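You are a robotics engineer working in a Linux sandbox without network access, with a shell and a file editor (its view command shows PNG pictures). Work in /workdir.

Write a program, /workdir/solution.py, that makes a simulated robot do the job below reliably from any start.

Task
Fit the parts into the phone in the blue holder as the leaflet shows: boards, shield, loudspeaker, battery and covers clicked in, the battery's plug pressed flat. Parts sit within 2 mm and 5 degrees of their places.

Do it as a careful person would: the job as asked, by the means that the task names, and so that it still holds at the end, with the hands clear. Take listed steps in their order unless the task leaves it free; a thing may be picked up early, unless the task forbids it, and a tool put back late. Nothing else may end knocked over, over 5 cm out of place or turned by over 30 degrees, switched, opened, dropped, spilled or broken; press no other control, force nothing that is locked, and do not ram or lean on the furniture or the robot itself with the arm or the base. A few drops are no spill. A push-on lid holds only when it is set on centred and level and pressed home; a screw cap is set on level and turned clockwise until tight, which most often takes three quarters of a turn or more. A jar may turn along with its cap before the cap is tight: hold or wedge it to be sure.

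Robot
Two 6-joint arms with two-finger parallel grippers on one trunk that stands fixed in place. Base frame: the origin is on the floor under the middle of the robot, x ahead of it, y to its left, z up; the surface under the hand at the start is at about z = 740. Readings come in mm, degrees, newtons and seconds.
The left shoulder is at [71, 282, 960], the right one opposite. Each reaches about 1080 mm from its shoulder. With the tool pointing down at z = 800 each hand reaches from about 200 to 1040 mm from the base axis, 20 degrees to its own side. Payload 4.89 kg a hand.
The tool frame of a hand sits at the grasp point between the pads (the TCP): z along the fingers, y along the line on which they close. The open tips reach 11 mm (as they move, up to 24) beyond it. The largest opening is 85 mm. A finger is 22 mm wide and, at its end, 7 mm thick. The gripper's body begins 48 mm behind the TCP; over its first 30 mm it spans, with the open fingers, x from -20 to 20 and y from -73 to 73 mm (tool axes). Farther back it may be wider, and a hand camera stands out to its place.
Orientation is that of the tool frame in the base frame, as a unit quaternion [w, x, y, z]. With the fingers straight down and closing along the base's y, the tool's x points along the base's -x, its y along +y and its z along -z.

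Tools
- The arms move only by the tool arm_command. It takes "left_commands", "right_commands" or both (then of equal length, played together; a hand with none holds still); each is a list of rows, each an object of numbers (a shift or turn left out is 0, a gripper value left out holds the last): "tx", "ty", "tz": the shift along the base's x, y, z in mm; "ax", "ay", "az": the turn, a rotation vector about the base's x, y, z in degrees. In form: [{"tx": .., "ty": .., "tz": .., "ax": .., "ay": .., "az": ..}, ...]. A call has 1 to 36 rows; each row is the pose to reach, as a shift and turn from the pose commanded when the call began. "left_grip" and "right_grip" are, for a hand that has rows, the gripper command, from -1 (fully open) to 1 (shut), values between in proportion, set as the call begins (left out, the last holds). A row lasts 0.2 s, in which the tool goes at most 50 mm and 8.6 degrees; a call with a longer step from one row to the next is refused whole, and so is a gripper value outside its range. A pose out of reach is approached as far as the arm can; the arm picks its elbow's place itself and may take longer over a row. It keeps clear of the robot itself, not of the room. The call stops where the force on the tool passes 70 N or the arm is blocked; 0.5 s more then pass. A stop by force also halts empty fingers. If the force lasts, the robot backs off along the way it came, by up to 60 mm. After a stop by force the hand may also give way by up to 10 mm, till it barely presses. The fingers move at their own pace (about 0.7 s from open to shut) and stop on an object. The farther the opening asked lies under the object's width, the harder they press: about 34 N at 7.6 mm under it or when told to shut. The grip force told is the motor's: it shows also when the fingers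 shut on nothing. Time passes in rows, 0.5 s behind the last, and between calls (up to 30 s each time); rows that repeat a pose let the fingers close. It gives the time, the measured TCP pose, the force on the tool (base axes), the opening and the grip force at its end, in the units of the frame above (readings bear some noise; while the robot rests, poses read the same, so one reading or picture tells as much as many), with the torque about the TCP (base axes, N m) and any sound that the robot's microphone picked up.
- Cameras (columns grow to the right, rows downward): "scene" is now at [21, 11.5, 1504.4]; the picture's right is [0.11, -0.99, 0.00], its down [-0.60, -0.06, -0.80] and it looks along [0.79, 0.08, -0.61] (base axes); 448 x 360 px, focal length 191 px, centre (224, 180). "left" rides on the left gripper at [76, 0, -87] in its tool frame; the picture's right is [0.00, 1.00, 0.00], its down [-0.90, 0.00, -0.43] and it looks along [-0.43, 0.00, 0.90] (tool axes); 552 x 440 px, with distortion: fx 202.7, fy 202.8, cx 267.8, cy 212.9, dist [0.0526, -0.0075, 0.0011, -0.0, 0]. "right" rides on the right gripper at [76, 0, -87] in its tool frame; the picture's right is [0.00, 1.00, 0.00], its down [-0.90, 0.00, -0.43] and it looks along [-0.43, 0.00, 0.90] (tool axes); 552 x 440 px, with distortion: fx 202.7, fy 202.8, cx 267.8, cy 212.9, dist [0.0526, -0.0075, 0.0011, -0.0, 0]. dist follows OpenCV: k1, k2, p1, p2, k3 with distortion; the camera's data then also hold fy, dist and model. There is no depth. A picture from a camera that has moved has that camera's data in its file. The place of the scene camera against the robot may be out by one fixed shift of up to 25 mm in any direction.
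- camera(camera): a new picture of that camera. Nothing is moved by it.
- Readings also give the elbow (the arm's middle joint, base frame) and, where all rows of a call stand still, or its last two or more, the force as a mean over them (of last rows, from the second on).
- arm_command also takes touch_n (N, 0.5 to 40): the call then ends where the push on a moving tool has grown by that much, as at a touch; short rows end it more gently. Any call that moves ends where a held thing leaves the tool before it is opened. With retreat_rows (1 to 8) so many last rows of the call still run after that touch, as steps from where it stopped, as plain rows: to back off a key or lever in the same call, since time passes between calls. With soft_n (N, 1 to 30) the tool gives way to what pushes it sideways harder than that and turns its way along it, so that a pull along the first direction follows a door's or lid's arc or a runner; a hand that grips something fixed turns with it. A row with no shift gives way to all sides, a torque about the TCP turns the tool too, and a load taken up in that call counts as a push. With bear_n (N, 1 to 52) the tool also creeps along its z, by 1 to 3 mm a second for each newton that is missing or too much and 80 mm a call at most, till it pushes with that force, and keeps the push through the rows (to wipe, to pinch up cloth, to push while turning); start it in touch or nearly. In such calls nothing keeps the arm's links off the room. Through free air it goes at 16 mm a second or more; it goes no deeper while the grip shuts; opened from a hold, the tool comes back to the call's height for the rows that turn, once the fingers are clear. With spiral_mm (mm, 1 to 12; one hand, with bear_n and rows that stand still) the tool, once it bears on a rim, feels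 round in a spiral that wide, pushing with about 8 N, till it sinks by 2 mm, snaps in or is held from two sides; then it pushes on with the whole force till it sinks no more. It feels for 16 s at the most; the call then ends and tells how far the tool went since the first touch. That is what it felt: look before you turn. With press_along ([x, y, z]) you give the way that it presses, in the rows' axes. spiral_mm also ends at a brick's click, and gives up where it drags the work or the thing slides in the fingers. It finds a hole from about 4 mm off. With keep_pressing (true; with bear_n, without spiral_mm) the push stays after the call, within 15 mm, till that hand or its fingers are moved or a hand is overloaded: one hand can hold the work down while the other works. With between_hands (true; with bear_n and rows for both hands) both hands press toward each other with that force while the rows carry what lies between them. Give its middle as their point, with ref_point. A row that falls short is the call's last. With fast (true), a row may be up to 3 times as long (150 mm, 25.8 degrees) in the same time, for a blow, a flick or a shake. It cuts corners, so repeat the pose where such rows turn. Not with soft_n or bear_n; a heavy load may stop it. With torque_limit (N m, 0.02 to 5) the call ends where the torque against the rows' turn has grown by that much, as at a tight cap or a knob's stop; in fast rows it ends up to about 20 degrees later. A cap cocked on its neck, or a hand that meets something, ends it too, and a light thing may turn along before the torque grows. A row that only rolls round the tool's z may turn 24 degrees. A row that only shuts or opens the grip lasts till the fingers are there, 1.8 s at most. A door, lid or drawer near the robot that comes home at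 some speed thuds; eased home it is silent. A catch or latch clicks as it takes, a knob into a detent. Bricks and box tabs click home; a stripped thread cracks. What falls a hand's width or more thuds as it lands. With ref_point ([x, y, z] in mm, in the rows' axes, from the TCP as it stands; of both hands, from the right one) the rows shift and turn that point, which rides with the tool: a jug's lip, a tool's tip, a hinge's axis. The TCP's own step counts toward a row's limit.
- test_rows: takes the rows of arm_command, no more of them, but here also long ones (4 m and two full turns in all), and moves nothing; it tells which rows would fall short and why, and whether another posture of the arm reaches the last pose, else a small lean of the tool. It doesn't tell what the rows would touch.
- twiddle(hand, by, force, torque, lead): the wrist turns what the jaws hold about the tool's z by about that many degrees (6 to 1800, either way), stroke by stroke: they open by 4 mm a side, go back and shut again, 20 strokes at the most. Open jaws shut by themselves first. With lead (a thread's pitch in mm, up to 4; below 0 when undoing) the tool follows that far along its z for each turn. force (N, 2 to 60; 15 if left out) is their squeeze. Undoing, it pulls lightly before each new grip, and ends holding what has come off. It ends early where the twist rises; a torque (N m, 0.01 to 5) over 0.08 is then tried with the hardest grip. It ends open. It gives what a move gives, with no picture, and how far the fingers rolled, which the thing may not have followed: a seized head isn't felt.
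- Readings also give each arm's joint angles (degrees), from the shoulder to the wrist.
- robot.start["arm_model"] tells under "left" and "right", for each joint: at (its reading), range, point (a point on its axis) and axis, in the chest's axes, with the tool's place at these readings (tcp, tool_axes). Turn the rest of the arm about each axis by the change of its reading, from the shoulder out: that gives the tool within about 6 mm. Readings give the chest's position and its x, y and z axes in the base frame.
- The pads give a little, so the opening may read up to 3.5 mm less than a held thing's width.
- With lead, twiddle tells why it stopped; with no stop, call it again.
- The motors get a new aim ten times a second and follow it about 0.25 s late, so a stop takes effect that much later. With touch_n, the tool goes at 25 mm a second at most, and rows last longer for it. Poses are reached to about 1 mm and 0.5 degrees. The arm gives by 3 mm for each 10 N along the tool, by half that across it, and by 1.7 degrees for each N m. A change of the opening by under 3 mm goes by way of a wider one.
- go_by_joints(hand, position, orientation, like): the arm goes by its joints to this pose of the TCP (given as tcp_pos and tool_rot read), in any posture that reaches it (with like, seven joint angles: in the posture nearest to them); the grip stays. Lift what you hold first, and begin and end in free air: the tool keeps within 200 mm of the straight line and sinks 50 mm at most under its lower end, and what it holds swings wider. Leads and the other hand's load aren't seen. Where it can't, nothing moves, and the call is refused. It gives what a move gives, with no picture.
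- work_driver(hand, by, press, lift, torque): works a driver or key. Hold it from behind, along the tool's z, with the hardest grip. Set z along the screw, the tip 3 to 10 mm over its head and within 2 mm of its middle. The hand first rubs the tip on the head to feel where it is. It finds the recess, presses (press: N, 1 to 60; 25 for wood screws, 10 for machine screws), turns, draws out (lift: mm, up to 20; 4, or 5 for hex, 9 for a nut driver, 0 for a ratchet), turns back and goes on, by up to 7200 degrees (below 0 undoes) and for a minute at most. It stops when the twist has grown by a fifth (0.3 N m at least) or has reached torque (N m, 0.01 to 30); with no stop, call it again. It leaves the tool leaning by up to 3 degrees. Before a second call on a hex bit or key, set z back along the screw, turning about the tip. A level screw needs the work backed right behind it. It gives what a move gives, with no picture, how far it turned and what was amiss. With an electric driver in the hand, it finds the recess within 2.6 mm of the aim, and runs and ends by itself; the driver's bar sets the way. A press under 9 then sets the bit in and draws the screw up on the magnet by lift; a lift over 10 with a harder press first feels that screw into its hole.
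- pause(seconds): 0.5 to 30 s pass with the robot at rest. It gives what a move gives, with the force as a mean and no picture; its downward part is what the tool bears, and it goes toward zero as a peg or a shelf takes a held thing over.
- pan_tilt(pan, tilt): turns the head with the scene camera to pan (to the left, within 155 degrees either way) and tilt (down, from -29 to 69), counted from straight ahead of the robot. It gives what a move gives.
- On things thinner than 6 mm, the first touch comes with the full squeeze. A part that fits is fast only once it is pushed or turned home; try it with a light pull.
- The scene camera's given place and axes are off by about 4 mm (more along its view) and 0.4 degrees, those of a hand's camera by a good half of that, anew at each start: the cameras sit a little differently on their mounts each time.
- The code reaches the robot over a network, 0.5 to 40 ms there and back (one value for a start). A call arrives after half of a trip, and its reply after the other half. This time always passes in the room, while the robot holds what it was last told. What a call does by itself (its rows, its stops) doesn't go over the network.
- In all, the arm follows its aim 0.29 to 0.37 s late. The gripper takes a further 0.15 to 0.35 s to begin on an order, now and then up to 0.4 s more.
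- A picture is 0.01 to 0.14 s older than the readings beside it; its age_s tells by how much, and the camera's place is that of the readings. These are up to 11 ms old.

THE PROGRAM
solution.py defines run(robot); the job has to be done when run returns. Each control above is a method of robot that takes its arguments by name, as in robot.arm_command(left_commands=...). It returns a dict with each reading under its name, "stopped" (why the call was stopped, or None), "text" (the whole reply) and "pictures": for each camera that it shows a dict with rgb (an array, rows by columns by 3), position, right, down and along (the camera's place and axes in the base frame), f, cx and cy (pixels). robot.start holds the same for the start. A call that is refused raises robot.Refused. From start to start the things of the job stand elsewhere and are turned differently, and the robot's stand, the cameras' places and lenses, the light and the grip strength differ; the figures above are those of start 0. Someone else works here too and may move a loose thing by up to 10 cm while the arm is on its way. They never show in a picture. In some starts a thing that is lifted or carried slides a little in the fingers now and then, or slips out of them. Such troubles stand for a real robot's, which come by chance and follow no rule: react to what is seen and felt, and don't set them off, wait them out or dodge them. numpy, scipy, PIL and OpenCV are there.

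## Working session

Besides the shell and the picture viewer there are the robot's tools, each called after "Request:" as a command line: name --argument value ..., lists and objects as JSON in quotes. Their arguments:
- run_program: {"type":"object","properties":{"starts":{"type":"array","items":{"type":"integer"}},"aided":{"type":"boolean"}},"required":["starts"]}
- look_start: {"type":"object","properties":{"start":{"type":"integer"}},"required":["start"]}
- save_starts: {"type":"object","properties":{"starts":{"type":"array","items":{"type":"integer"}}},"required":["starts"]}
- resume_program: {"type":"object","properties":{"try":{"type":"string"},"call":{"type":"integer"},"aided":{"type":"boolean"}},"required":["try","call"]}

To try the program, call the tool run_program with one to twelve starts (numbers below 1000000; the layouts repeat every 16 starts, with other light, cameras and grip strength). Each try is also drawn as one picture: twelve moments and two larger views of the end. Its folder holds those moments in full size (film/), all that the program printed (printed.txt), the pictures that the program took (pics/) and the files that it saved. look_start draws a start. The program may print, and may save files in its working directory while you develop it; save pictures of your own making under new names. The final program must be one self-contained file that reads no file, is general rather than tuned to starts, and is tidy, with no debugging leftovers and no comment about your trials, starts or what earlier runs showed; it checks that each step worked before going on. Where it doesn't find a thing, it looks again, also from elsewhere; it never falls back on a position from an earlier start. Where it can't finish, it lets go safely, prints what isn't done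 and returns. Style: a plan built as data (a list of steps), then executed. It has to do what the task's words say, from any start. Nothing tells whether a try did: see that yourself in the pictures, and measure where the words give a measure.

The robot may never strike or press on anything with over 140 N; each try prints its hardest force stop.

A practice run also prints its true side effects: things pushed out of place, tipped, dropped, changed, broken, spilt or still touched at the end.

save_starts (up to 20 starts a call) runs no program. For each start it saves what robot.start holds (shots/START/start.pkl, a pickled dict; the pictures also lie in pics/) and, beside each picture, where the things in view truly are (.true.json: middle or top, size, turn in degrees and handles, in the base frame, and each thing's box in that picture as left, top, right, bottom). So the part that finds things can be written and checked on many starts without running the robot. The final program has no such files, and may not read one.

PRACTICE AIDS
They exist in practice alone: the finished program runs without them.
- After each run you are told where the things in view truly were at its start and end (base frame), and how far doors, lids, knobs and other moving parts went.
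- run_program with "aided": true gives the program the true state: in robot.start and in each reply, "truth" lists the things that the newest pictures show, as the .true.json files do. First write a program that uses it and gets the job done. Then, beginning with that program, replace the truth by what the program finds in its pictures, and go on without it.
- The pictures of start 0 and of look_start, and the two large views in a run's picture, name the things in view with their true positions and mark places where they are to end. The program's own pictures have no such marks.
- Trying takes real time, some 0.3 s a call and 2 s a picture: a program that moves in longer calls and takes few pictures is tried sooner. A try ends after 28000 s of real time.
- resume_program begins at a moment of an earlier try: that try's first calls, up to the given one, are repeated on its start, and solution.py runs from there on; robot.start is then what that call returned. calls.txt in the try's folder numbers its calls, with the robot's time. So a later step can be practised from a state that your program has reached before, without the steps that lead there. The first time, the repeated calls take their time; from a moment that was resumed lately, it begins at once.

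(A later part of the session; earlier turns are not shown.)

```bash
cd /workdir && ls && wc -l src/* && cat mk.sh && cat src/a_head.py src/b_models.py
```

```text
br.sh
c1.pkl
c1.py
c2.py
c3.py
c4.py
c5.pkl
c5.py
c6.py
cal.pkl
calls.py
cam.py
d1.pkl
d1.py
d10.pkl
d10.py
d11.py
d12.py
d13.py
d14.py
d15.pkl
d15.py
d16.py
d17.py
d18.py
d19.py
d2.py
d20.py
d21.py
d3.py
d4.py
d5.py
d6.py
d7.py
d8.pkl
d8.py
d9.py
ds.py
e1.py
e10.py
e2.py
e3.py
e4.py
e5.py
e6.py
e7.py
e8.py
e9.py
fit0.py
gr.py
hist.py
mk.sh
mos.py
old
pics
runs
shots
solution.py
src
start0
t2.py
t3.py
t4.py
t5.py
truth.py
vw.py
x_common.py
xlib.py
   68 src/a_head.py
  129 src/b_models.py
  220 src/c_vision.py
  122 src/d_search.py
  171 src/e_arm.py
  173 src/f_plan.py
  391 src/g_job.py
   59 src/z_debug.py
 1333 total
cd /workdir; cat src/[a-g]_*.py src/z_debug.py "$@" > solution.py; python3 -c "import solution"; date
"""Fit the parts into the phone in the blue holder, in the leaflet's order.

Lengths are in mm, angles in degrees, forces in N. Poses are 4 x 4 matrices.
"""
from collections import namedtuple
from dataclasses import dataclass
from functools import lru_cache
from itertools import product

import cv2
import numpy as np
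from numpy.linalg import inv, norm
from scipy.spatial.transform import Rotation
from scipy.special import ndtr


# ---------------------------------------------------------------- geometry

def frame(position=(0, 0, 0), axes=np.eye(3)):
    pose = np.eye(4)
    pose[:3, :3], pose[:3, 3] = axes, position
    return pose


def shift(x=0.0, y=0.0, z=0.0):
    return frame((x, y, z))


def turn(x=0.0, y=0.0, z=0.0):
    return frame(axes=Rotation.from_rotvec((x, y, z), degrees=True).as_matrix())


def from_six(six):
    return shift(*six[:3]) @ turn(*six[3:])


def to_six(pose):
    return np.r_[pose[:3, 3], Rotation.from_matrix(pose[:3, :3]).as_rotvec(degrees=True)]


def gap(start, end):
    """The shift and the turn, in the base's axes, that lead from one pose to another."""
    return np.r_[end[:3, 3] - start[:3, 3], to_six(end @ inv(start))[3:]]


def moved(pose, six):
    """The pose after a shift and a turn about its own origin, both in the base's axes."""
    return frame(pose[:3, 3] + six[:3], turn(*six[3:])[:3, :3] @ pose[:3, :3])


def up(pose, height):
    return shift(z=height) @ pose


def carry(pose, points):
    return np.asarray(points, float) @ pose[:3, :3].T + pose[:3, 3]


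def yaw_of(pose):
    return np.degrees(np.arctan2(pose[1, 0], pose[0, 0]))


def tilt_of(pose):
    return np.degrees(np.arccos(np.clip(pose[2, 2], -1, 1)))


def wrap(angle, period=360):
    return (angle + period / 2) % period - period / 2


# ---------------------------------------------------------------- the things

# A rounded box between two heights. It is a flat patch where they are equal,
# and a pocket where its face lies under its base.
Block = namedtuple("Block", "x y length width radius base face material", defaults=[None])


def disc(x, y, diameter, base, face, material=None):
    return Block(x, y, diameter, diameter, diameter / 2, base, face, material)


@dataclass(frozen=True, eq=False)
class Part:
    name: str
    blocks: tuple           # the first one is the body
    place: tuple            # where its origin belongs, in the phone's axes
    period: int = 360       # the turn after which it looks the same; 0 if it is round
    clicks: bool = True

    @property
    def body(self):
        return self.blocks[0]

    @property
    def top(self):
        return max(block.face for block in self.blocks)

    @property
    def underside(self):
        xs, ys = (np.linspace(1 - size / 2, size / 2 - 1, int(size / 2)) for size in self.body[2:4])
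        return np.array(list(product(xs, ys, [self.body.base])))

    def extent(self, side):
        """Its size towards the side at some turn, and along that side."""
        return self.body[3:1:-1] if side % 180 == 90 else self.body[2:4]


COLOURS = {"black": (27, 27, 28), "glass": (24, 27, 37), "graphite": (50, 51, 55),
           "steel": (72, 71, 72), "white": (100, 100, 106), "gold": (92, 72, 38),
           "yellow": (92, 72, 22), "copper": (91, 69, 62), "red": (87, 30, 30),
           "green": (29, 54, 31), "blue": (40, 50, 84), "navy": (25, 37, 64), "brass": (76, 60, 34)}
GREY = 64               # the phone's frame, on the same scale

BENCH_HEIGHT = 740.0
BENCH, BOARD, POST = -10.0, -5.0, 2.0               # heights in the phone's axes
FLOOR, DECK, RIM = 3.0, 5.5, 8.5
PLAY = 0.35             # between a part and the walls of its pocket
AJAR = 1.4              # how high a part rests on its catches before it clicks in

FRONT_CAMERA = Part("front camera", (
    Block(0, 0, 8.5, 8.5, 0.6, 0, 3.0, "brass"),
    disc(0, 0, 6.6, 3.0, 3.7, "black"), disc(0, 0, 3.4, 3.9, 3.9, "glass")),
    (-74.75, 24, FLOOR), 90, clicks=False)
EARPIECE = Part("earpiece", (
    Block(0, 0, 7, 15, 1, 0, 3.2, "black"), Block(0, 0, 4.5, 11, 0.5, 3.5, 3.5, "steel")),
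    (-75.5, 3, FLOOR), 180, clicks=False)
WIDE_CAMERA = Part("wide camera", (
    Block(0, 0, 11, 11, 0.6, 0, 3.9, "navy"),
    disc(0, 0, 8.6, 3.9, 4.7, "black"), disc(0, 0, 4.5, 4.9, 4.9, "glass")),
    (-51, -26, FLOOR), 90, clicks=False)
MAIN_CAMERA = Part("main camera", (
    Block(0, 0, 14, 14, 0.6, 0, 4.2, "steel"),
    disc(0, 0, 11, 4.2, 5.0, "black"), disc(0, 0, 5.9, 5.2, 5.2, "glass")),
    (-70, -26, FLOOR), 90, clicks=False)
MAIN_BOARD = Part("main board", (
    Block(0, 0, 32, 47, 0.5, 0, 1.8, "green"), Block(-4, 2, 17.4, 22.4, 0, 1.8, 3.0, "black"),
    Block(11, 0.5, 4.6, 10, 0, 2.1, 2.1, "gold"), Block(-9.9, -18.1, 7, 6, 0, 1.8, 2.8, "white"),
    Block(8.1, -18.1, 6, 4, 0, 1.8, 2.6, "steel")),
    (-53, 7.5, FLOOR))
SHIELD = Part("copper shield can", (
    Block(0, 0, 19.8, 25, 0.5, -1.2, 0.55, "copper"),),
    (-57, 9.5, FLOOR + 3), 180)
MOTOR = Part("vibration motor", (
    disc(0, 0, 10, 0, 3.4, "steel"), disc(0, 0, 6.7, 3.4, 3.4, "red")),
    (66, 26.5, FLOOR), 0, clicks=False)
CHARGING_BOARD = Part("charging board", (
    Block(0, 0, 22, 26, 0.5, 0, 1.8, "blue"), Block(7.2, 0, 7.3, 9, 0.5, 1.8, 3.9, "white")),
    (66, 5, FLOOR))
LOUDSPEAKER = Part("loudspeaker box", (
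    Block(0, 0, 22, 22, 1.5, 0, 4.7, "black"), Block(-3.5, 0, 11, 15, 0.5, 5, 5, "white"),
    Block(8.6, 0, 2.4, 16, 0.5, 5, 5, "red")),
    (66, -22, FLOOR))
ANTENNA_COVER = Part("white antenna cover", (
    Block(0, 0, 24, 43, 2, -2, 0.5, "white"), Block(8, 0, 3, 32, 0.5, 0.6, 0.6, "gold")),
    (65.8, 12, DECK + 2))
BATTERY = Part("yellow-edged phone battery", (
    Block(0, 0, 84, 58, 1, 0, 4.1, "white"), Block(-39, 0, 6, 58, 0, 0, 4.3, "yellow")),
    (9, 0, FLOOR))
MAIN_COVER = Part("main board cover", (
    Block(0, 0, 44.4, 51, 1.5, -2, 0.5, "black"), Block(7.1, 0, 24, 30, 0, 0.65, 0.65, "graphite"),
    disc(-15, -16, 6, 0.7, 0.7, "gold")),
    (-56.9, 8, DECK + 2))

POCKETED = (FRONT_CAMERA, EARPIECE, WIDE_CAMERA, MAIN_CAMERA, MAIN_BOARD, MOTOR,
            CHARGING_BOARD, LOUDSPEAKER, BATTERY)
PARTS = POCKETED + (SHIELD, ANTENNA_COVER, MAIN_COVER)

SCREWS = [(x, y) for x in (-90, 90) for y in (-44, 44)]
HOLDER = ((Block(0, 0, 196, 104, 6, BENCH, 3.9),)
          + tuple(disc(x, y, 9, 4, 5.8) for x, y in SCREWS)
          + tuple(disc(x, y, 4, 6.5, 6.5) for x, y in SCREWS))
BAY_MARKS = (Block(9, 12, 84, 8, 0, 2.9, 2.9), Block(9, -14, 84, 12, 0, 2.9, 2.9),
             Block(26, -1, 15, 7, 0, 2.9, 2.9))
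BRASS_DOTS = tuple(disc(x, y, 3.4, 5.65, 5.65) for x, y in
                   ((-32, 33), (48, 33), (76, 23), (48, -33), (-41, -33), (-60, -34)))


def pocket(part):
    body = part.body
    radius = 0 if part.period else body.radius + PLAY
    return Block(*part.place[:2], body.length + 2 * PLAY, body.width + 2 * PLAY, radius, DECK, FLOOR)


POCKETS = tuple(pocket(part) for part in POCKETED)
EMPTY_PHONE = HOLDER + BAY_MARKS + BRASS_DOTS + POCKETS
SHELL = (Block(0, 0, 164, 76, 8, 0, RIM), Block(0, 0, 160, 72, 6, RIM, DECK))
RAISED_PLUG = Block(-47, 8, 11, 8, 0, 0, 14)        # in the battery's axes

PAD = 11.0              # half the width of a finger
WIDEST = 85.0
MOUNT = shift(75.7, 0, -86.8) @ turn(y=-25.5) @ turn(z=90)      # the hand camera on the tool


def tip_length(opening):
    """How far the fingertips reach beyond the TCP."""
    return np.interp(opening, (0, 12.7, 26.3, 42.8, 54, 64.3, 75, 85.2),
                     (24.1, 24.3, 23.7, 22.0, 20.2, 18.0, 14.9, 10.9))
```

```bash
cd /workdir && cat src/c_vision.py
```

```text
# ---------------------------------------------------------------- fitting outlines to pictures

CELL = 10               # pictures are compared in square cells of this many pixels
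GRAIN = 6.0             # the variance of a pixel that no model explains
FLAT = (0, 1, 5)        # the freedoms of a thing that lies at a known height


@lru_cache(maxsize=None)
def pixel_rays(rows, columns, lens, distortion):
    fx, fy, cx, cy = lens
    pixels = np.stack(np.meshgrid(np.arange(columns), np.arange(rows)), -1).astype(float)
    plain = cv2.undistortPointsIter(
        pixels.reshape(-1, 1, 2), np.array([[fx, 0, cx], [0, fy, cy], [0, 0, 1]]),
        np.array(distortion), None, None, (3, 30, 1e-6)).reshape(rows, columns, 2)
    return np.dstack([plain, np.ones((rows, columns))]).astype(np.float32)


def cells_of(image):
    """Cuts an image into two staggered grids of cells: cells x pixels x channels."""
    windows = np.lib.stride_tricks.sliding_window_view(image, (CELL, CELL), (0, 1))
    return np.concatenate([windows[first::CELL, first::CELL].reshape(-1, image.shape[2], CELL ** 2)
                           for first in (0, CELL // 2)]).transpose(0, 2, 1)


class View:
    """A hand camera's picture, with the pose of the tool that took it."""

    def __init__(self, picture, tool, opening, mount, blur, cast=1.0):
        self.rgb = np.asarray(picture["rgb"], np.float32)
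        self.lens = (picture["f"], picture.get("fy", picture["f"]), picture["cx"], picture["cy"])
        self.distortion = tuple(picture.get("dist", np.zeros(5)))
        self.tool, self.mount, self.blur, self.cast = tool, mount, blur, cast
        self.clear = self.past_gripper(opening)
        self.scales = {}

    @property
    def camera(self):
        return self.tool @ self.mount

    def pixels(self, points):
        """Where points, given in the camera's axes, show in the picture."""
        depth = np.maximum(points[..., 2], 1e-3)
        x, y = points[..., 0] / depth, points[..., 1] / depth
        (fx, fy, cx, cy), (k1, k2, p1, p2, k3) = self.lens, self.distortion
        x, y = np.clip(x, -20, 20), np.clip(y, -20, 20)
        r = np.minimum(x * x + y * y, 4)
        bulge = 1 + r * (k1 + r * (k2 + r * k3))
        return np.stack([fx * (x * bulge + 2 * p1 * x * y + p2 * (r + 2 * x * x)) + cx,
                         fy * (y * bulge + p1 * (r + 2 * y * y) + 2 * p2 * x * y) + cy], -1)

    def past_gripper(self, opening):
        """Marks the pixels that the gripper does not hide."""
        y, z = opening / 2, tip_length(opening)
        finger = ((y - 0.3, z + 0.5), (y + 8, z + 0.5), (y - 0.3, z - 40), (y + 20, z - 40))
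        links = ((y - 1, z - 38), (y + 26, z - 36), (0.3 * y + 8, -58), (85, -58),
                 (0.5 * y + 48, z - 40 - 0.3 * (WIDEST - opening)))
        palm = ((0, -47), (60, -47), (0, -80), (60, -80))
        clear = np.ones(self.rgb.shape[:2], np.uint8)
        for half, section in ((PAD + 0.5, finger), (14, links), (20, palm)):
            for side in (-1, 1):
                corners = [(a, side * b, c) for a in (-half, half) for b, c in section]
                shown = self.pixels(carry(inv(self.mount), corners)).round().astype(np.int32)
                cv2.fillConvexPoly(clear, cv2.convexHull(shown), 0)
        return clear

    def cells(self, scale):
        """Colours, rays and clear pixels of the cells of the picture shrunk by a factor."""
        if scale not in self.scales:
            def shrunk(image):
                return cv2.resize(image, None, fx=1 / scale, fy=1 / scale, interpolation=cv2.INTER_AREA)
            rgb = self.rgb if scale == 1 else cv2.GaussianBlur(self.rgb, (0, 0), 0.8 * scale)
            clear = cells_of(shrunk(self.clear.astype(np.float32))[..., None] > 0.99)
            keep = clear.mean((1, 2)) > 0.3
            rays = cells_of(shrunk(pixel_rays(*self.clear.shape, self.lens, self.distortion)))[keep]
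            self.scales[scale] = (cells_of(shrunk(rgb))[keep], rays, rays.mean(1),
                                  clear[keep].astype(np.float32))
        return self.scales[scale]

    def sample(self, points):
        """The colours at a grid of points of the room, and which of them are in sight."""
        where = self.pixels(carry(inv(self.camera), points)).astype(np.float32)
        return (cv2.remap(self.rgb, where, None, cv2.INTER_LINEAR),
                cv2.remap(self.clear, where, None, cv2.INTER_NEAREST) > 0)


@lru_cache(maxsize=None)
def outline(block):
    """The corners of a block's plan, anticlockwise."""
    per_corner = 1 if block.radius < 0.1 else 2 if block.radius < 1.6 else 4
    angles = (np.arange(4 * per_corner) + 0.5) * np.pi / 2 / per_corner
    ways = np.c_[np.cos(angles), np.sin(angles)]
    core = np.array([block.length, block.width]) / 2 - block.radius
    return (block.x, block.y) + np.sign(ways) * core + ways * block.radius / np.cos(np.pi / 4 / per_corner)


def regions(blocks, eye):
    """The convex regions that blocks make for an eye, each as its edges in space."""
    def edges(corners):
        return np.stack([corners, np.roll(corners, -1, 0)], 1)

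    found = []
    for block in blocks:
        face, base = (np.insert(outline(block), 2, z, 1) for z in (block.face, block.base))
        if block.face < block.base:
            found += [edges(base), np.r_[edges(base), edges(face)]]
            continue
        found.append(edges(face))
        if block.face > block.base:
            raised = eye + (base - eye) * (eye[2] - block.face) / (eye[2] - block.base)
            hull = cv2.convexHull(np.r_[face, raised][:, :2].astype(np.float32), returnPoints=False)
            found.append(edges(np.r_[face, base][hull[:, 0]]))
    return found


def compare(view, blocks, seen_at, motions, scale=1):
    """Compares blocks, at a pose in the camera's axes, with a picture.

    Every region takes its best colour anew in each cell, so light and shade do not matter,
    and cells that the blocks do not explain count for little. Returns the normal equations
    for the motions (each a function from a small amount to a pose) with the picture's blur
    as the last unknown, and how well the outlines match.
    """
    colours, rays, middles, clear = view.cells(scale)
    blur = view.blur if scale == 1 else np.hypot(view.blur / scale, 0.85)
    shapes = regions(blocks, inv(seen_at)[:3, 3])
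    edges = np.vstack(shapes)

    def lines_at(pose):
        ends = carry(pose, edges)
        normal = np.cross(ends[:, 1], ends[:, 0])
        return normal / (norm(normal[:, :2], axis=1, keepdims=True) + 1e-12) * view.lens[0] / scale / blur

    lines = lines_at(seen_at)
    rates = np.zeros(lines.shape + (len(motions) + 1,), np.float32)
    for i, motion in enumerate(motions):
        rates[..., i] = (lines_at(motion(0.01)) - lines) / 0.01
    rates[..., -1] = -lines / blur
    lines, unknowns = lines.astype(np.float32), rates.shape[2]

    crossings, count, first = [], np.zeros(len(colours), int), 0
    for shape in shapes:
        own = lines[first:first + len(shape)]
        crossed = np.nonzero(np.abs((middles @ own.T).min(1)) < 0.55 * CELL / blur + 1)[0]
        depth = rays[crossed] @ own.T
        crossings.append((crossed, count[crossed], depth.min(2), depth.argmin(2) + first))
        count[crossed] += 1
        first += len(shape)
    cell, slot, depth, edge = (np.concatenate(column) for column in zip(*crossings))
    if not len(cell):
        return np.zeros((unknowns, unknowns)), np.zeros(unknowns), 0.0

    used, row = np.unique(cell, return_inverse=True)
    slots, mask = count.max() + 1, clear[used]
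    cover = np.zeros((len(used), CELL ** 2, slots), np.float32)
    cover[row, :, slot] = ndtr(depth) - 0.5
    cover[..., -1] = 1
    cover *= mask
    seen, area = colours[used] * mask, mask.sum((1, 2))
    across = cover.transpose(0, 2, 1)
    solver = inv(across @ cover + np.diag([0.15] * (slots - 1) + [1e-6]).astype(np.float32)) @ across
    paint = solver @ seen
    miss = seen - cover @ paint
    left = (miss ** 2).sum((1, 2)) / area / 3 + GRAIN
    whole = (((seen - seen.sum(1, keepdims=True) / area[:, None, None]) * mask) ** 2).sum((1, 2)) / area / 3 + GRAIN

    slope = np.zeros((len(used), CELL ** 2, unknowns, slots), np.float32)
    slope[row, :, :, slot] = (np.einsum("cpi,cpin->cpn", rays[cell], rates[edge])
                              * np.exp(-depth ** 2 / 2)[..., None] * clear[cell] / np.sqrt(2 * np.pi))
    change = (slope.reshape(len(used), -1, slots) @ paint).reshape(len(used), CELL ** 2, -1)
    change -= cover @ (solver @ change)
    weight = left[:, None, None] ** -0.5
    change = (change * weight).reshape(-1, unknowns, 3).transpose(0, 2, 1).reshape(-1, unknowns).astype(float)
    return change.T @ change, change.T @ (miss * weight).ravel(), float(np.log(whole / left).mean())


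def fit(views, blocks, pose, free=FLAT, scales=(2, 1)):
    """Moves a pose along its free axes till the blocks match the pictures; also tells how well."""
    axes = np.eye(6)[list(free)]
    for scale in scales:
        for _ in range(12):
            terms = []
            for view in views:
                seen_at = inv(view.camera) @ pose
                terms.append(compare(view, blocks, seen_at,
                                     [lambda by, a=a: seen_at @ from_six(a * by) for a in axes], scale))
            normal, pull, match = (sum(column) for column in zip(*terms))
            step = 1.3 * np.linalg.solve(normal[:-1, :-1] + np.eye(len(axes)), pull[:-1])
            pose = pose @ from_six(step @ axes)
            if norm(step) < 0.02 * scale:
                break
    return pose, match / len(views)


def fit_mount(views, blocks, pose, free, scales):
    """Fits a thing's pose, and with it the camera's mount and blur, which it sets in the views."""
    axes, mount, blur = np.eye(6)[list(free)], views[0].mount, views[0].blur
    stiffness = np.r_[np.zeros(len(axes)), 30, 30, 30, 1500, 1500, 1500, 0]
    for scale in scales:
        for _ in range(8):
            terms = []
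            for view in views:
                seen_at = inv(view.camera) @ pose
                motions = [lambda by, a=a: seen_at @ from_six(a * by) for a in axes]
                motions += [lambda by, a=a: from_six(-a * by) @ seen_at for a in np.eye(6)]
                terms.append(compare(view, blocks, seen_at, motions, scale))
            normal, pull, match = (sum(column) for column in zip(*terms))
            off = np.r_[np.zeros(len(axes)), to_six(inv(MOUNT) @ mount), 0]
            held = stiffness / scale ** 3
            step = 1.2 * np.linalg.solve(normal + np.diag(held + 1), pull - held * off)
            pose = pose @ from_six(step[:len(axes)] @ axes)
            mount = mount @ from_six(step[len(axes):-1])
            if scale == 1:
                blur = float(np.clip(blur + 0.7 * step[-1], 0.5, 2.5))
            for view in views:
                view.mount, view.blur = mount, blur
            if norm(step[:-1]) < 0.04 * scale:
                break
    return pose, match / len(views)
```

```bash
cd /workdir && cat src/d_search.py src/e_arm.py
```

```text
# ---------------------------------------------------------------- searching pictures

def grid(half, pitch):
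    """Points in a plane, evenly round its origin."""
    xs, ys = (pitch * np.arange(-n, n + 1) for n in np.ceil(np.multiply(half, (1, 1)) / pitch))
    return np.dstack(np.meshgrid(xs, ys, 0))


def plan_view(views, plane, points):
    """The views blended on a plane, nearer and squarer ones counting for more; black where none sees it."""
    points = carry(plane, points)
    total, weights = 0, 1e-9
    for view in views:
        colours, seen = view.sample(points)
        to_camera = (view.camera[:3, 3] - points) / 100
        weight = (seen * np.maximum(to_camera @ plane[:3, 2], 0) ** 3 / (to_camera ** 2).sum(2) ** 4.5)[..., None]
        total, weights = total + weight * colours / view.cast, weights + weight
    return (total / weights).astype(np.float32)


def edge_field(image):
    """The way that edges run, as vectors of twice the angle, and their strength."""
    down, along = np.gradient(np.atleast_3d(image), axis=(0, 1))
    return (np.dstack([(along ** 2 - down ** 2).mean(2), (2 * along * down).mean(2)]),
            (along ** 2 + down ** 2).mean(2, keepdims=True))


def tints(image):
    """Brightness, up to that of white, and two hues that do not change with the light."""
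    mixed = np.log((image + 2) / COLOURS["white"][0]) @ np.array([[0.18, 1, 0], [0.18, -1, -1], [0.18, 0, 1]])
    return np.minimum(mixed, (0, np.inf, np.inf)).astype(np.float32)


def outside(block, points):
    """How far points lie outside a block's plan."""
    past = np.abs(points[..., :2] - block[:2]) - np.divide(block[2:4], 2) + block.radius
    return norm(np.maximum(past, 0), axis=-1) + np.minimum(past.max(-1), 0) - block.radius


@lru_cache(maxsize=None)
def template(blocks, yaw, pitch, blur):
    """How blocks look from above: their tints, how much each pixel counts, and their edges."""
    points = carry(turn(z=-yaw), grid(np.hypot(*blocks[0][2:4]) / 2 + blur, pitch))
    image, edges, length = np.array(COLOURS[blocks[0].material]), 0, 0
    for block in blocks:
        cover = ndtr(-outside(block, points) / blur)
        image = image + cover[..., None] * (COLOURS[block.material] - image)
        if block.material != "glass":
            field, strength = edge_field(cover)
            edges, length = edges + field, length + strength.sum()
    weight = ndtr(-1.5 * outside(blocks[0], points) / blur - 1)
    return tints(image), (weight / weight.sum()).astype(np.float32), (edges / length).astype(np.float32)


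def likeness(image, blocks, yaws, pitch, blur):
    """For each yaw and pixel, how much the image there looks like the blocks: 1 at most."""
    def summed(values, weights):
        return cv2.matchTemplate(values, weights, cv2.TM_CCORR)

    seen = tints(image)
    field, strength = edge_field(np.log(image + 10))
    field, squares, light = field / (strength + 0.04 ** 2), (seen ** 2).sum(2), seen[..., 0].copy()
    scores = []
    for yaw in yaws:
        tint, weight, edges = template(blocks, yaw, pitch, blur)
        weighted = tint * weight[..., None]
        power, brightness = (tint * weighted).sum(), weighted[..., 0].sum()
        miss = (summed(squares, weight) - 2 * summed(seen, weighted) + power
                - 0.7 * (summed(light, weight) - brightness) ** 2)
        leeway = 1 + 30 * (power - brightness ** 2)
        scores.append(summed(field, edges) - 3 * np.sqrt(np.maximum(miss, 0) / leeway + 0.03 ** 2))
    return np.array(scores)


def spot(views, part, planes, half, count, blur):
    """The likeliest poses of a part that lies on one of some parallel planes, the best first."""
    pitch = float(np.clip(part.body.length / 16, 0.7 * blur, 2))
    points = grid(np.add(half, np.hypot(*part.body[2:4]) / 2 + 2), pitch)
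    yaws = np.arange(0, part.period or 1, 7.5 if part.body.width > 30 else 15)
    scores = np.array([likeness(plan_view(views, plane @ shift(z=(part.body.face + part.top) / 2), points),
                                part.blocks, yaws, pitch, float(np.hypot(blur, 0.5 * pitch))) for plane in planes])
    border = (len(points) - scores.shape[2]) // 2
    points, best, found = points[border:-border, border:-border], scores.max((0, 1)), []
    for _ in range(count):
        row, column = np.unravel_index(best.argmax(), best.shape)
        level, yaw = np.unravel_index(scores[..., row, column].argmax(), scores.shape[:2])
        found.append((best[row, column], planes[level] @ shift(*points[row, column]) @ turn(z=yaws[yaw])))
        best[norm(points - points[row, column], axis=2) < max(8, part.body.length / 2)] = -np.inf
    return found


def locate(views, part, point, heights):
    """Finds a part that lies near a point, level or aslant: its likeness and its pose."""
    def spotted(slant):
        return spot(views, part, [shift(point[0], point[1], z) @ slant for z in heights], 14, 1, 0.8)[0]

    def best_fit(starts, free):
        fits = [fit(views, part.blocks, start, free + (5,) * bool(part.period), (1,)) for start in starts]
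        return max(((match, spot(views, part, [pose], 0, 1, 0.8)[0][0], pose) for pose, match in fits),
                   key=lambda found: found[0] + found[1])

    level = best_fit([spotted(np.eye(4))[1]], (0, 1, 2))
    aslant = best_fit([level[2]], (0, 1, 2, 3, 4))
    if aslant[0] > 1.04 * level[0] or level[1] < 0.1:
        slants = sorted((spotted(turn(*np.multiply(way, angle))) for angle in (15, 35)
                         for way in ((1, 0), (0, 1), (-1, 0), (0, -1))), key=lambda found: -found[0])
        aslant = best_fit([aslant[2], slants[0][1], slants[1][1]], (0, 1, 2, 3, 4))
    return (aslant if aslant[0] > 1.13 * level[0] or aslant[1] > level[1] + 0.08 else level)[1:]


def patches(views, plane, half, belongs):
    """The rectangles round the larger patches of some colour on a plane: pose, length and width."""
    points = grid(half, 2)
    mask = belongs(*plan_view(views, plane, points).transpose(2, 0, 1)).astype(np.uint8)
    mask = cv2.morphologyEx(mask, cv2.MORPH_OPEN, np.ones((3, 3), np.uint8))
    for contour in cv2.findContours(mask, cv2.RETR_EXTERNAL, cv2.CHAIN_APPROX_SIMPLE)[0]:
        corners = points[contour[:, 0, 1], contour[:, 0, 0], :2].astype(np.float32)
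        middle, sides, angle = cv2.minAreaRect(corners)
        if min(sides) > 60:
            yield plane @ shift(*middle) @ turn(z=angle + 90 * (sides[0] < sides[1])), max(sides), min(sides)


# ---------------------------------------------------------------- the hands

ARM_SPAN = 803.0        # shoulder to wrist, with the elbow still a little bent
STEEPEST = 42           # the lean at which the hand camera still clears the bench
CLEAR_HEIGHT = BENCH_HEIGHT + 33        # fingertips at this height pass over the work
ROW_KEYS = ("tx", "ty", "tz", "ax", "ay", "az")


class Trouble(Exception):
    """A step did not work out."""


def pointing(lean=0.0):
    """The tool's turn with the fingers down, closing along y and leaning out along x."""
    return turn(y=180 - lean)


@lru_cache(maxsize=None)
def finger_points(opening, stroke=0):
    """Points on the ends and backs of the fingers while they open by a stroke, in the tool's axes."""
    across = np.linspace(-PAD - 0.3, PAD + 0.3, 13)
    section = [(y, 0) for y in np.linspace(0, 7.5 + stroke / 2, 7)] + [(9.5 + stroke / 2, 7), (12 + stroke / 2, 14)]
    return np.array([(x, side * (opening / 2 + y), tip_length(opening) - back)
                     for x, side, (y, back) in product(across, (-1, 1), section)])


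class Hand:
    def __init__(self, robot, side):
        self.robot, self.side, self.reply = robot, side, robot.start
        self.outward = 1 if side == "left" else -1
        self.root = np.add(robot.start["chest position"], robot.start["arm_model"][side]["point"][0])
        self.aim = self.pose
        self.mount, self.blur, self.cast = MOUNT, 1.0, 1.0
        self.camera_offsets, self.sounds = [], ""

    def reading(self, name):
        return np.array(self.reply[f"{self.side}_{name}"], float)

    @property
    def pose(self):
        w, x, y, z = self.reading("tool_rot")
        return frame(self.reading("tcp_pos"), Rotation.from_quat((x, y, z, w)).as_matrix())

    @property
    def opening(self):
        return float(self.reading("grip_width"))

    @property
    def holding(self):
        return self.opening > 2 and self.reading("gripper_force") > 1.5

    def stretch(self, pose):
        """The distance from shoulder to wrist that a pose of the tool asks for."""
        wrist = pose[:3, 3] - 242 * pose[:3, 2] - self.root
        swing = np.arctan2(wrist[1], wrist[0]) + self.outward * np.arcsin(min(1, 134 / norm(wrist[:2])))
        hinge = np.array([-np.sin(swing), np.cos(swing), 0])
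        link = np.cross(pose[:3, 2], hinge)
        wrist -= 100 * link / norm(link)
        return norm(wrist - hinge * (wrist @ hinge))

    def reaches(self, pose):
        """Whether the tool can get to a pose from above, with its camera not on the far side."""
        return (pose[0, 0] < 0.2 and abs(pose[1, 2]) < 0.4 and -0.4 < -pose[2, 0] < np.sin(np.radians(STEEPEST + 1))
                and max(self.stretch(pose), self.stretch(up(pose, 25))) < ARM_SPAN)

    def over(self, site, opening, least_lean=0):
        """The pose that has the near corners of the fingertips at a site, leaning as reach demands."""
        for lean in range(least_lean, STEEPEST + 1, 2):
            pose = site @ pointing(lean) @ shift(-PAD, 0, -tip_length(opening))
            if self.reaches(pose):
                return pose
        return None

    def towards(self, site, opening, least_lean=0, spin=0):
        """A pose to look from: over a site, or as near to it as the arm gets with a slight lean."""
        for back in range(0, 500, 4):
            pose = (site @ shift(-back) @ pointing(least_lean + min(back, 48) / 2) @ turn(z=spin)
                    @ shift(0, 0, -tip_length(opening)))
            if self.stretch(pose) < ARM_SPAN:
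                return pose
        raise Trouble("a place to look from is out of reach")

    def play(self, poses, opening=None, **options):
        """Runs through poses, one a row. Tells whether a touch that was asked for ended them."""
        if opening is not None:
            options[f"{self.side}_grip"] = float(np.clip(1 - 2 * opening / WIDEST, -1, 1))
        for first in range(0, len(poses), 36):
            batch = poses[first:first + 36]
            rows = [dict(zip(ROW_KEYS, map(float, gap(self.aim, pose)))) for pose in batch]
            self.reply = self.robot.arm_command(**{f"{self.side}_commands": rows}, **options)
            self.sounds += self.reply.get("heard") or ""
            stopped = self.reply["stopped"] or ""
            if "as was asked" in stopped:
                way = gap(self.aim, batch[-1])
                done = gap(self.aim, self.pose)[:3] @ way[:3] / (way[:3] @ way[:3] + 1e-9)
                self.aim = moved(self.aim, way * done)
                return True
            if stopped or "out of reach" in self.reply["text"]:
                self.aim = self.pose
                raise Trouble(stopped.split(";")[0] or "a pose was out of reach")
            self.aim = batch[-1]
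        return False

    def move(self, *stops, step=35.0, rest=0, **options):
        """Goes through poses in straight lines, then rests for some rows."""
        poses = []
        for start, end in zip((self.aim,) + stops, stops):
            way = gap(start, end)
            rows = int(max(1, np.ceil(norm(way[:3]) / step), np.ceil(norm(way[3:]) / 8)))
            poses += [moved(start, way * (i + 1) / rows) for i in range(rows)]
        return self.play(poses + [stops[-1]] * rest, **options)

    def trim(self, share):
        """Rows count from the commanded pose, which creeps; this draws its estimate to the measured one."""
        self.aim = moved(self.aim, gap(self.aim, self.pose) * share)

    def travel(self, pose, opening, rest=3):
        """Takes the empty hand to a pose, over the top of the work."""
        def raised(tool):
            return up(tool, max(0, CLEAR_HEIGHT - carry(tool, finger_points(0))[:, 2].min()))

        if norm(gap(self.aim, raised(self.aim))) > 1:
            self.move(raised(self.aim), step=10)
        self.move(raised(pose), pose, opening=opening, rest=rest)
        self.trim(0.15)

    def touch(self, pose, force=2.0):
        """Goes slowly towards a pose. Tells whether it met something on the way."""
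        return self.move(pose, step=0.7, touch_n=force)

    def set_opening(self, opening, rest=4):
        self.play([self.aim] * rest, opening)

    def settle(self, target, tolerance, hop=(1.5, 1.5, 2)):
        """Brings the fingertips to a pose, within tolerances along the pads, across them and in height.

        The joints stick at small steps, so the hand hops there.
        """
        tip, axes = (0, 0, tip_length(self.opening)), turn(z=yaw_of(target))[:3, :3]
        for tries in range(15):
            miss = (carry(target, tip) - carry(self.pose, tip)) @ axes
            if np.all(np.abs(miss) <= np.add(tolerance, 0.02 * tries)) or norm(self.reading("wrist_force")) > 4:
                return
            self.trim(0.2)
            self.play([shift(*hop) @ target, target, target])

    def hover(self, target, opening, tolerance):
        """Takes the empty hand to just over a pose."""
        self.travel(up(target, 14), opening)
        self.move(up(target, 6), step=4, rest=1)
        self.settle(up(target, 6), tolerance)

    def park(self):
        rise = float(np.clip(BENCH_HEIGHT + 180 - self.aim[2, 3], 0, 140))
        self.move(shift(-0.1 * rise, 0, 0.3 * rise) @ self.aim, shift(-0.6 * rise, 0, rise) @ self.aim,
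                  shift(540, 440 * self.outward, BENCH_HEIGHT + 250) @ pointing(), step=45)

    def look(self):
        """Takes a picture. The tool's pose is the mean of its reading and of the camera's."""
        picture = self.robot.camera(camera=self.side)["pictures"][self.side]
        axes = Rotation.from_matrix(np.c_[picture["right"], picture["down"], picture["along"]])
        apart = gap(self.pose, frame(picture["position"], axes.as_matrix()) @ inv(MOUNT))
        self.camera_offsets.append(apart[:3].copy())
        apart[:3] -= np.median(self.camera_offsets, 0)
        return View(picture, moved(self.pose, apart / 2), self.opening, self.mount, self.blur, self.cast)

    def look_from(self, pose, opening=WIDEST):
        self.travel(pose, opening)
        return self.look()
```

```bash
cd /workdir && cat src/f_plan.py
```

```text
# ---------------------------------------------------------------- choosing grips and ways

class Relief:
    """The heights of things on the bench, one for each square millimetre."""
    ORIGIN = (300, -700)

    def __init__(self, things):
        self.heights = np.full((1400, 900), BENCH_HEIGHT, np.float32)
        for pose, blocks in things:
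            for block in blocks:
                corners = self.cells(carry(pose, np.insert(outline(block), 2, block.face, 1)))
                cv2.fillConvexPoly(self.heights, corners, float(pose[2, 3] + block.face))

    def cells(self, points):
        return np.clip(np.round(points[..., :2] - self.ORIGIN), 0, (899, 1399)).astype(np.int32)

    def under(self, points, values=None):
        cells = self.cells(points)
        return (self.heights if values is None else values)[cells[..., 1], cells[..., 0]]

    def rise(self, points):
        """How far points have to rise to be clear of everything."""
        return float((self.under(points) - points[..., 2]).max())

    def way(self, start, end, corners, part):
        """Of the ways round some corners, the one with the least under it: its corner and height."""
        def highest(heights, deep, wide):
            return cv2.dilate(heights, np.ones((int(wide), int(deep)), np.uint8))

        def cost(points):
            return self.under(points, clutter).mean() * norm(points[-1] - points[0])

        deep, wide = part.body.width + 4, part.body.length + 24
        steps_beside, steps_ahead = (np.float32(np.abs(slope) > 1) for slope in np.gradient(self.heights))
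        clutter = highest(steps_beside, deep, wide) + 0.3 * highest(steps_ahead, deep, wide) + 0.05
        legs = min((np.linspace([start, corner], [corner, end], 100, axis=1) for corner in corners),
                   key=lambda pair: cost(pair[0]) + cost(pair[1]))
        return legs[1, 0], float(self.under(legs, highest(self.heights, deep + 40, wide + 20)).max())


Grip = namedtuple("Grip", "cost tool side span depth")      # the tool's pose is in the part's axes
Grasp = namedtuple("Grasp", "cost hand tool grip grounded goal")    # the goal is where it takes the part
Push = namedtuple("Push", "cost hand tool end grounded")
ROOM = 6                # how much wider than a part the fingers are as they come down


@lru_cache(maxsize=None)
def grips(part):
    """The ways to hold a part by two opposite sides."""
    body, found = part.body, []
    depth = min(body.face - body.base + 1, 3.9)
    for side in range(0, 360, 90 if part.period else 30):
        span, width = part.extent(side)
        for lean, aside in product(range(-40, 61, 2), (0, -0.16, 0.16, -0.32, 0.32) if width > 20 else (0,)):
            near = 1 if lean >= 0 else -1
            corner = aside * width - near * min(PAD, 0.6 / max(np.tan(np.radians(abs(lean))), 1e-6))
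            tool = (turn(z=side) @ shift(0, corner, body.face - depth) @ turn(z=90)
                    @ pointing(lean) @ shift(-near * PAD, 0, -tip_length(span)))
            found.append(Grip(max(lean / 20, -lean / 8) + 5 * abs(aside), tool, side, span, depth))
    return found


@lru_cache(maxsize=None)
def pushers():
    """The ways to push along -x with the shut fingertips, their leading edge at the origin; with costs."""
    found = []
    for heading, lean in product(range(0, 360, 90), range(0, STEEPEST + 1, 6)):
        tool = turn(z=heading) @ pointing(lean)
        points = carry(tool, finger_points(0))
        low = points[points[:, 2] < points[:, 2].min() + 1.3]
        overhang = 40 / lean if heading == 180 and lean else 0
        found.append((lean / 40 + overhang, shift(-low[:, 0].min(), -low[:, 1].mean(), -low[:, 2].min()) @ tool))
    return found


@dataclass
class Planner:
    """Chooses how to get at one part, wherever it lies."""
    part: Part
    hands: list             # the handier one first
    relief: Relief
    home: np.ndarray
    spare: np.ndarray       # open ground on which the part can be turned and gripped anew
    tried: list             # the tool's poses in earlier attempts

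    def staleness(self, tool):
        return 3 * sum(norm((other - tool) * (40, 40, 40, 1)) < 9 for other in self.tried)

    def grasp(self, pose):
        """The best way to take the part home, or else to the spare place."""
        choices = []
        for grip in grips(self.part):
            tool = pose @ grip.tool
            rise = self.relief.rise(carry(tool, finger_points(grip.span + 2, ROOM - 2)))
            bite = grip.depth - max(0, rise)
            if bite < 0.9:
                continue
            cost = (grip.cost + max(0, rise - 1.1) + 10 * max(0, 1.7 - bite) + 10 * abs(tool[2, 1])
                    + 1 + tool[0, 0] + self.staleness(tool))
            for rank, hand in enumerate(self.hands):
                grasp = Grasp(cost + rank, hand, up(tool, max(0, rise)), grip, rise > -0.5, self.home)
                crosswise = abs(wrap(grip.side, self.part.period or 30)) / 45
                choices += [grasp._replace(cost=grasp.cost + crosswise),
                            grasp._replace(cost=grasp.cost + 4, goal=self.spare)]
        for grasp in sorted(choices, key=lambda choice: choice.cost):
            if grasp.hand.reaches(grasp.tool):
                homeward = grasp.goal is self.home
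                yaws = range(0, 360, homeward and self.part.period or 15)
                for yaw in sorted(yaws, key=lambda yaw: abs(wrap(yaw + homeward * grasp.grip.side))):
                    if grasp.hand.reaches(grasp.goal @ turn(z=yaw) @ grasp.grip.tool):
                        return grasp._replace(goal=grasp.goal @ turn(z=yaw))
        return None

    def push(self, pose, goal):
        """The best way to push a side of the part in to where it would be at a goal."""
        body, choices = self.part.body, []
        depth = min(body.face - body.base + 0.5, 3)
        for side, share in product(range(0, 360, 90), (0, -0.35, 0.35)):
            span, width = self.part.extent(side)
            wall, aside = goal @ turn(z=side) @ shift(span / 2), share * max(width, 13)
            edge = carry(inv(wall) @ pose @ turn(z=side),
                         [(span / 2, y, body.face) for y in (aside, -width / 2, width / 2)])
            if edge[0, 0] < -0.4:
                continue
            sweep = np.outer(np.arange(0, edge[:, 0].max() + 4.5, 1.5), wall[:3, 0])
            for cost, pusher in pushers():
                end = wall @ shift(-0.7, edge[0, 1], edge[0, 2] - depth) @ pusher
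                if not any(hand.reaches(end) for hand in self.hands):
                    continue
                rise = self.relief.rise(carry(end, finger_points(0)) + sweep[:, None])
                bite, end = depth - max(0, rise), up(end, max(0, rise))
                start = shift(*sweep[-1]) @ end
                need = min(edge[0, 0], 4) - 8 * pose[:3, 2] @ wall[:3, 0]
                cost = (cost + abs(share)) / 2 + 3 * max(0, 1.4 - bite) + 4 - need + self.staleness(start)
                choices += [Push(cost + rank, hand, start, end, rise > -0.5) for rank, hand in enumerate(self.hands)
                            if bite > 0.4 and hand.reaches(start) and hand.reaches(end)]
        return min(choices, key=lambda choice: choice.cost, default=None)

    def freeing(self, pose):
        """Pushes that slide the part on, never uphill, each with the cost of the grasp that follows it."""
        level = shift(*pose[:3, 3]) @ turn(z=yaw_of(pose))
        for side in range(0, 360, 90):
            span, width = self.part.extent(side)
            way = (level @ turn(z=side))[:3, 0]
            front = carry(pose @ turn(z=side), [(span / 2 - 1, y, self.part.body.base)
                                                for y in np.linspace(1.5 - width / 2, width / 2 - 1.5, 20)])
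            lowest = front[:, 2].max()
            for length in range(2, 48, 2):
                ground = self.relief.under(front + length * way).max()
                if ground > lowest + 1.2:
                    break
                lowest = min(lowest, ground)
                if length in (4, 8, 14, 22, 32, 46):
                    goal = shift(*length * way) @ level
                    push = self.push(pose, goal)
                    if push and gap(push.tool, push.end)[:3] @ way > 1:
                        grasp = self.grasp(up(goal, self.relief.rise(carry(goal, self.part.underside))))
                        yield push._replace(cost=push.cost + 2 + (grasp.cost + length / 15 if grasp else 30 - length / 15))

    def best(self, pose):
        """What to do next about a part that is not at its place: a grasp or a push."""
        seen = inv(self.home) @ pose
        choices = [self.grasp(pose)]
        if norm(seen[:2, 3]) < 9 and abs(yaw_of(seen)) < 15:
            push = self.push(pose, self.home)
            choices.append(push and push._replace(cost=push.cost - 4))
        if all(choice is None or choice.cost > 3.5 for choice in choices):
            choices += self.freeing(pose)
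        if not any(choices):
            raise Trouble("it lies where the fingers cannot get at it")
        return min(filter(None, choices), key=lambda choice: choice.cost)
```

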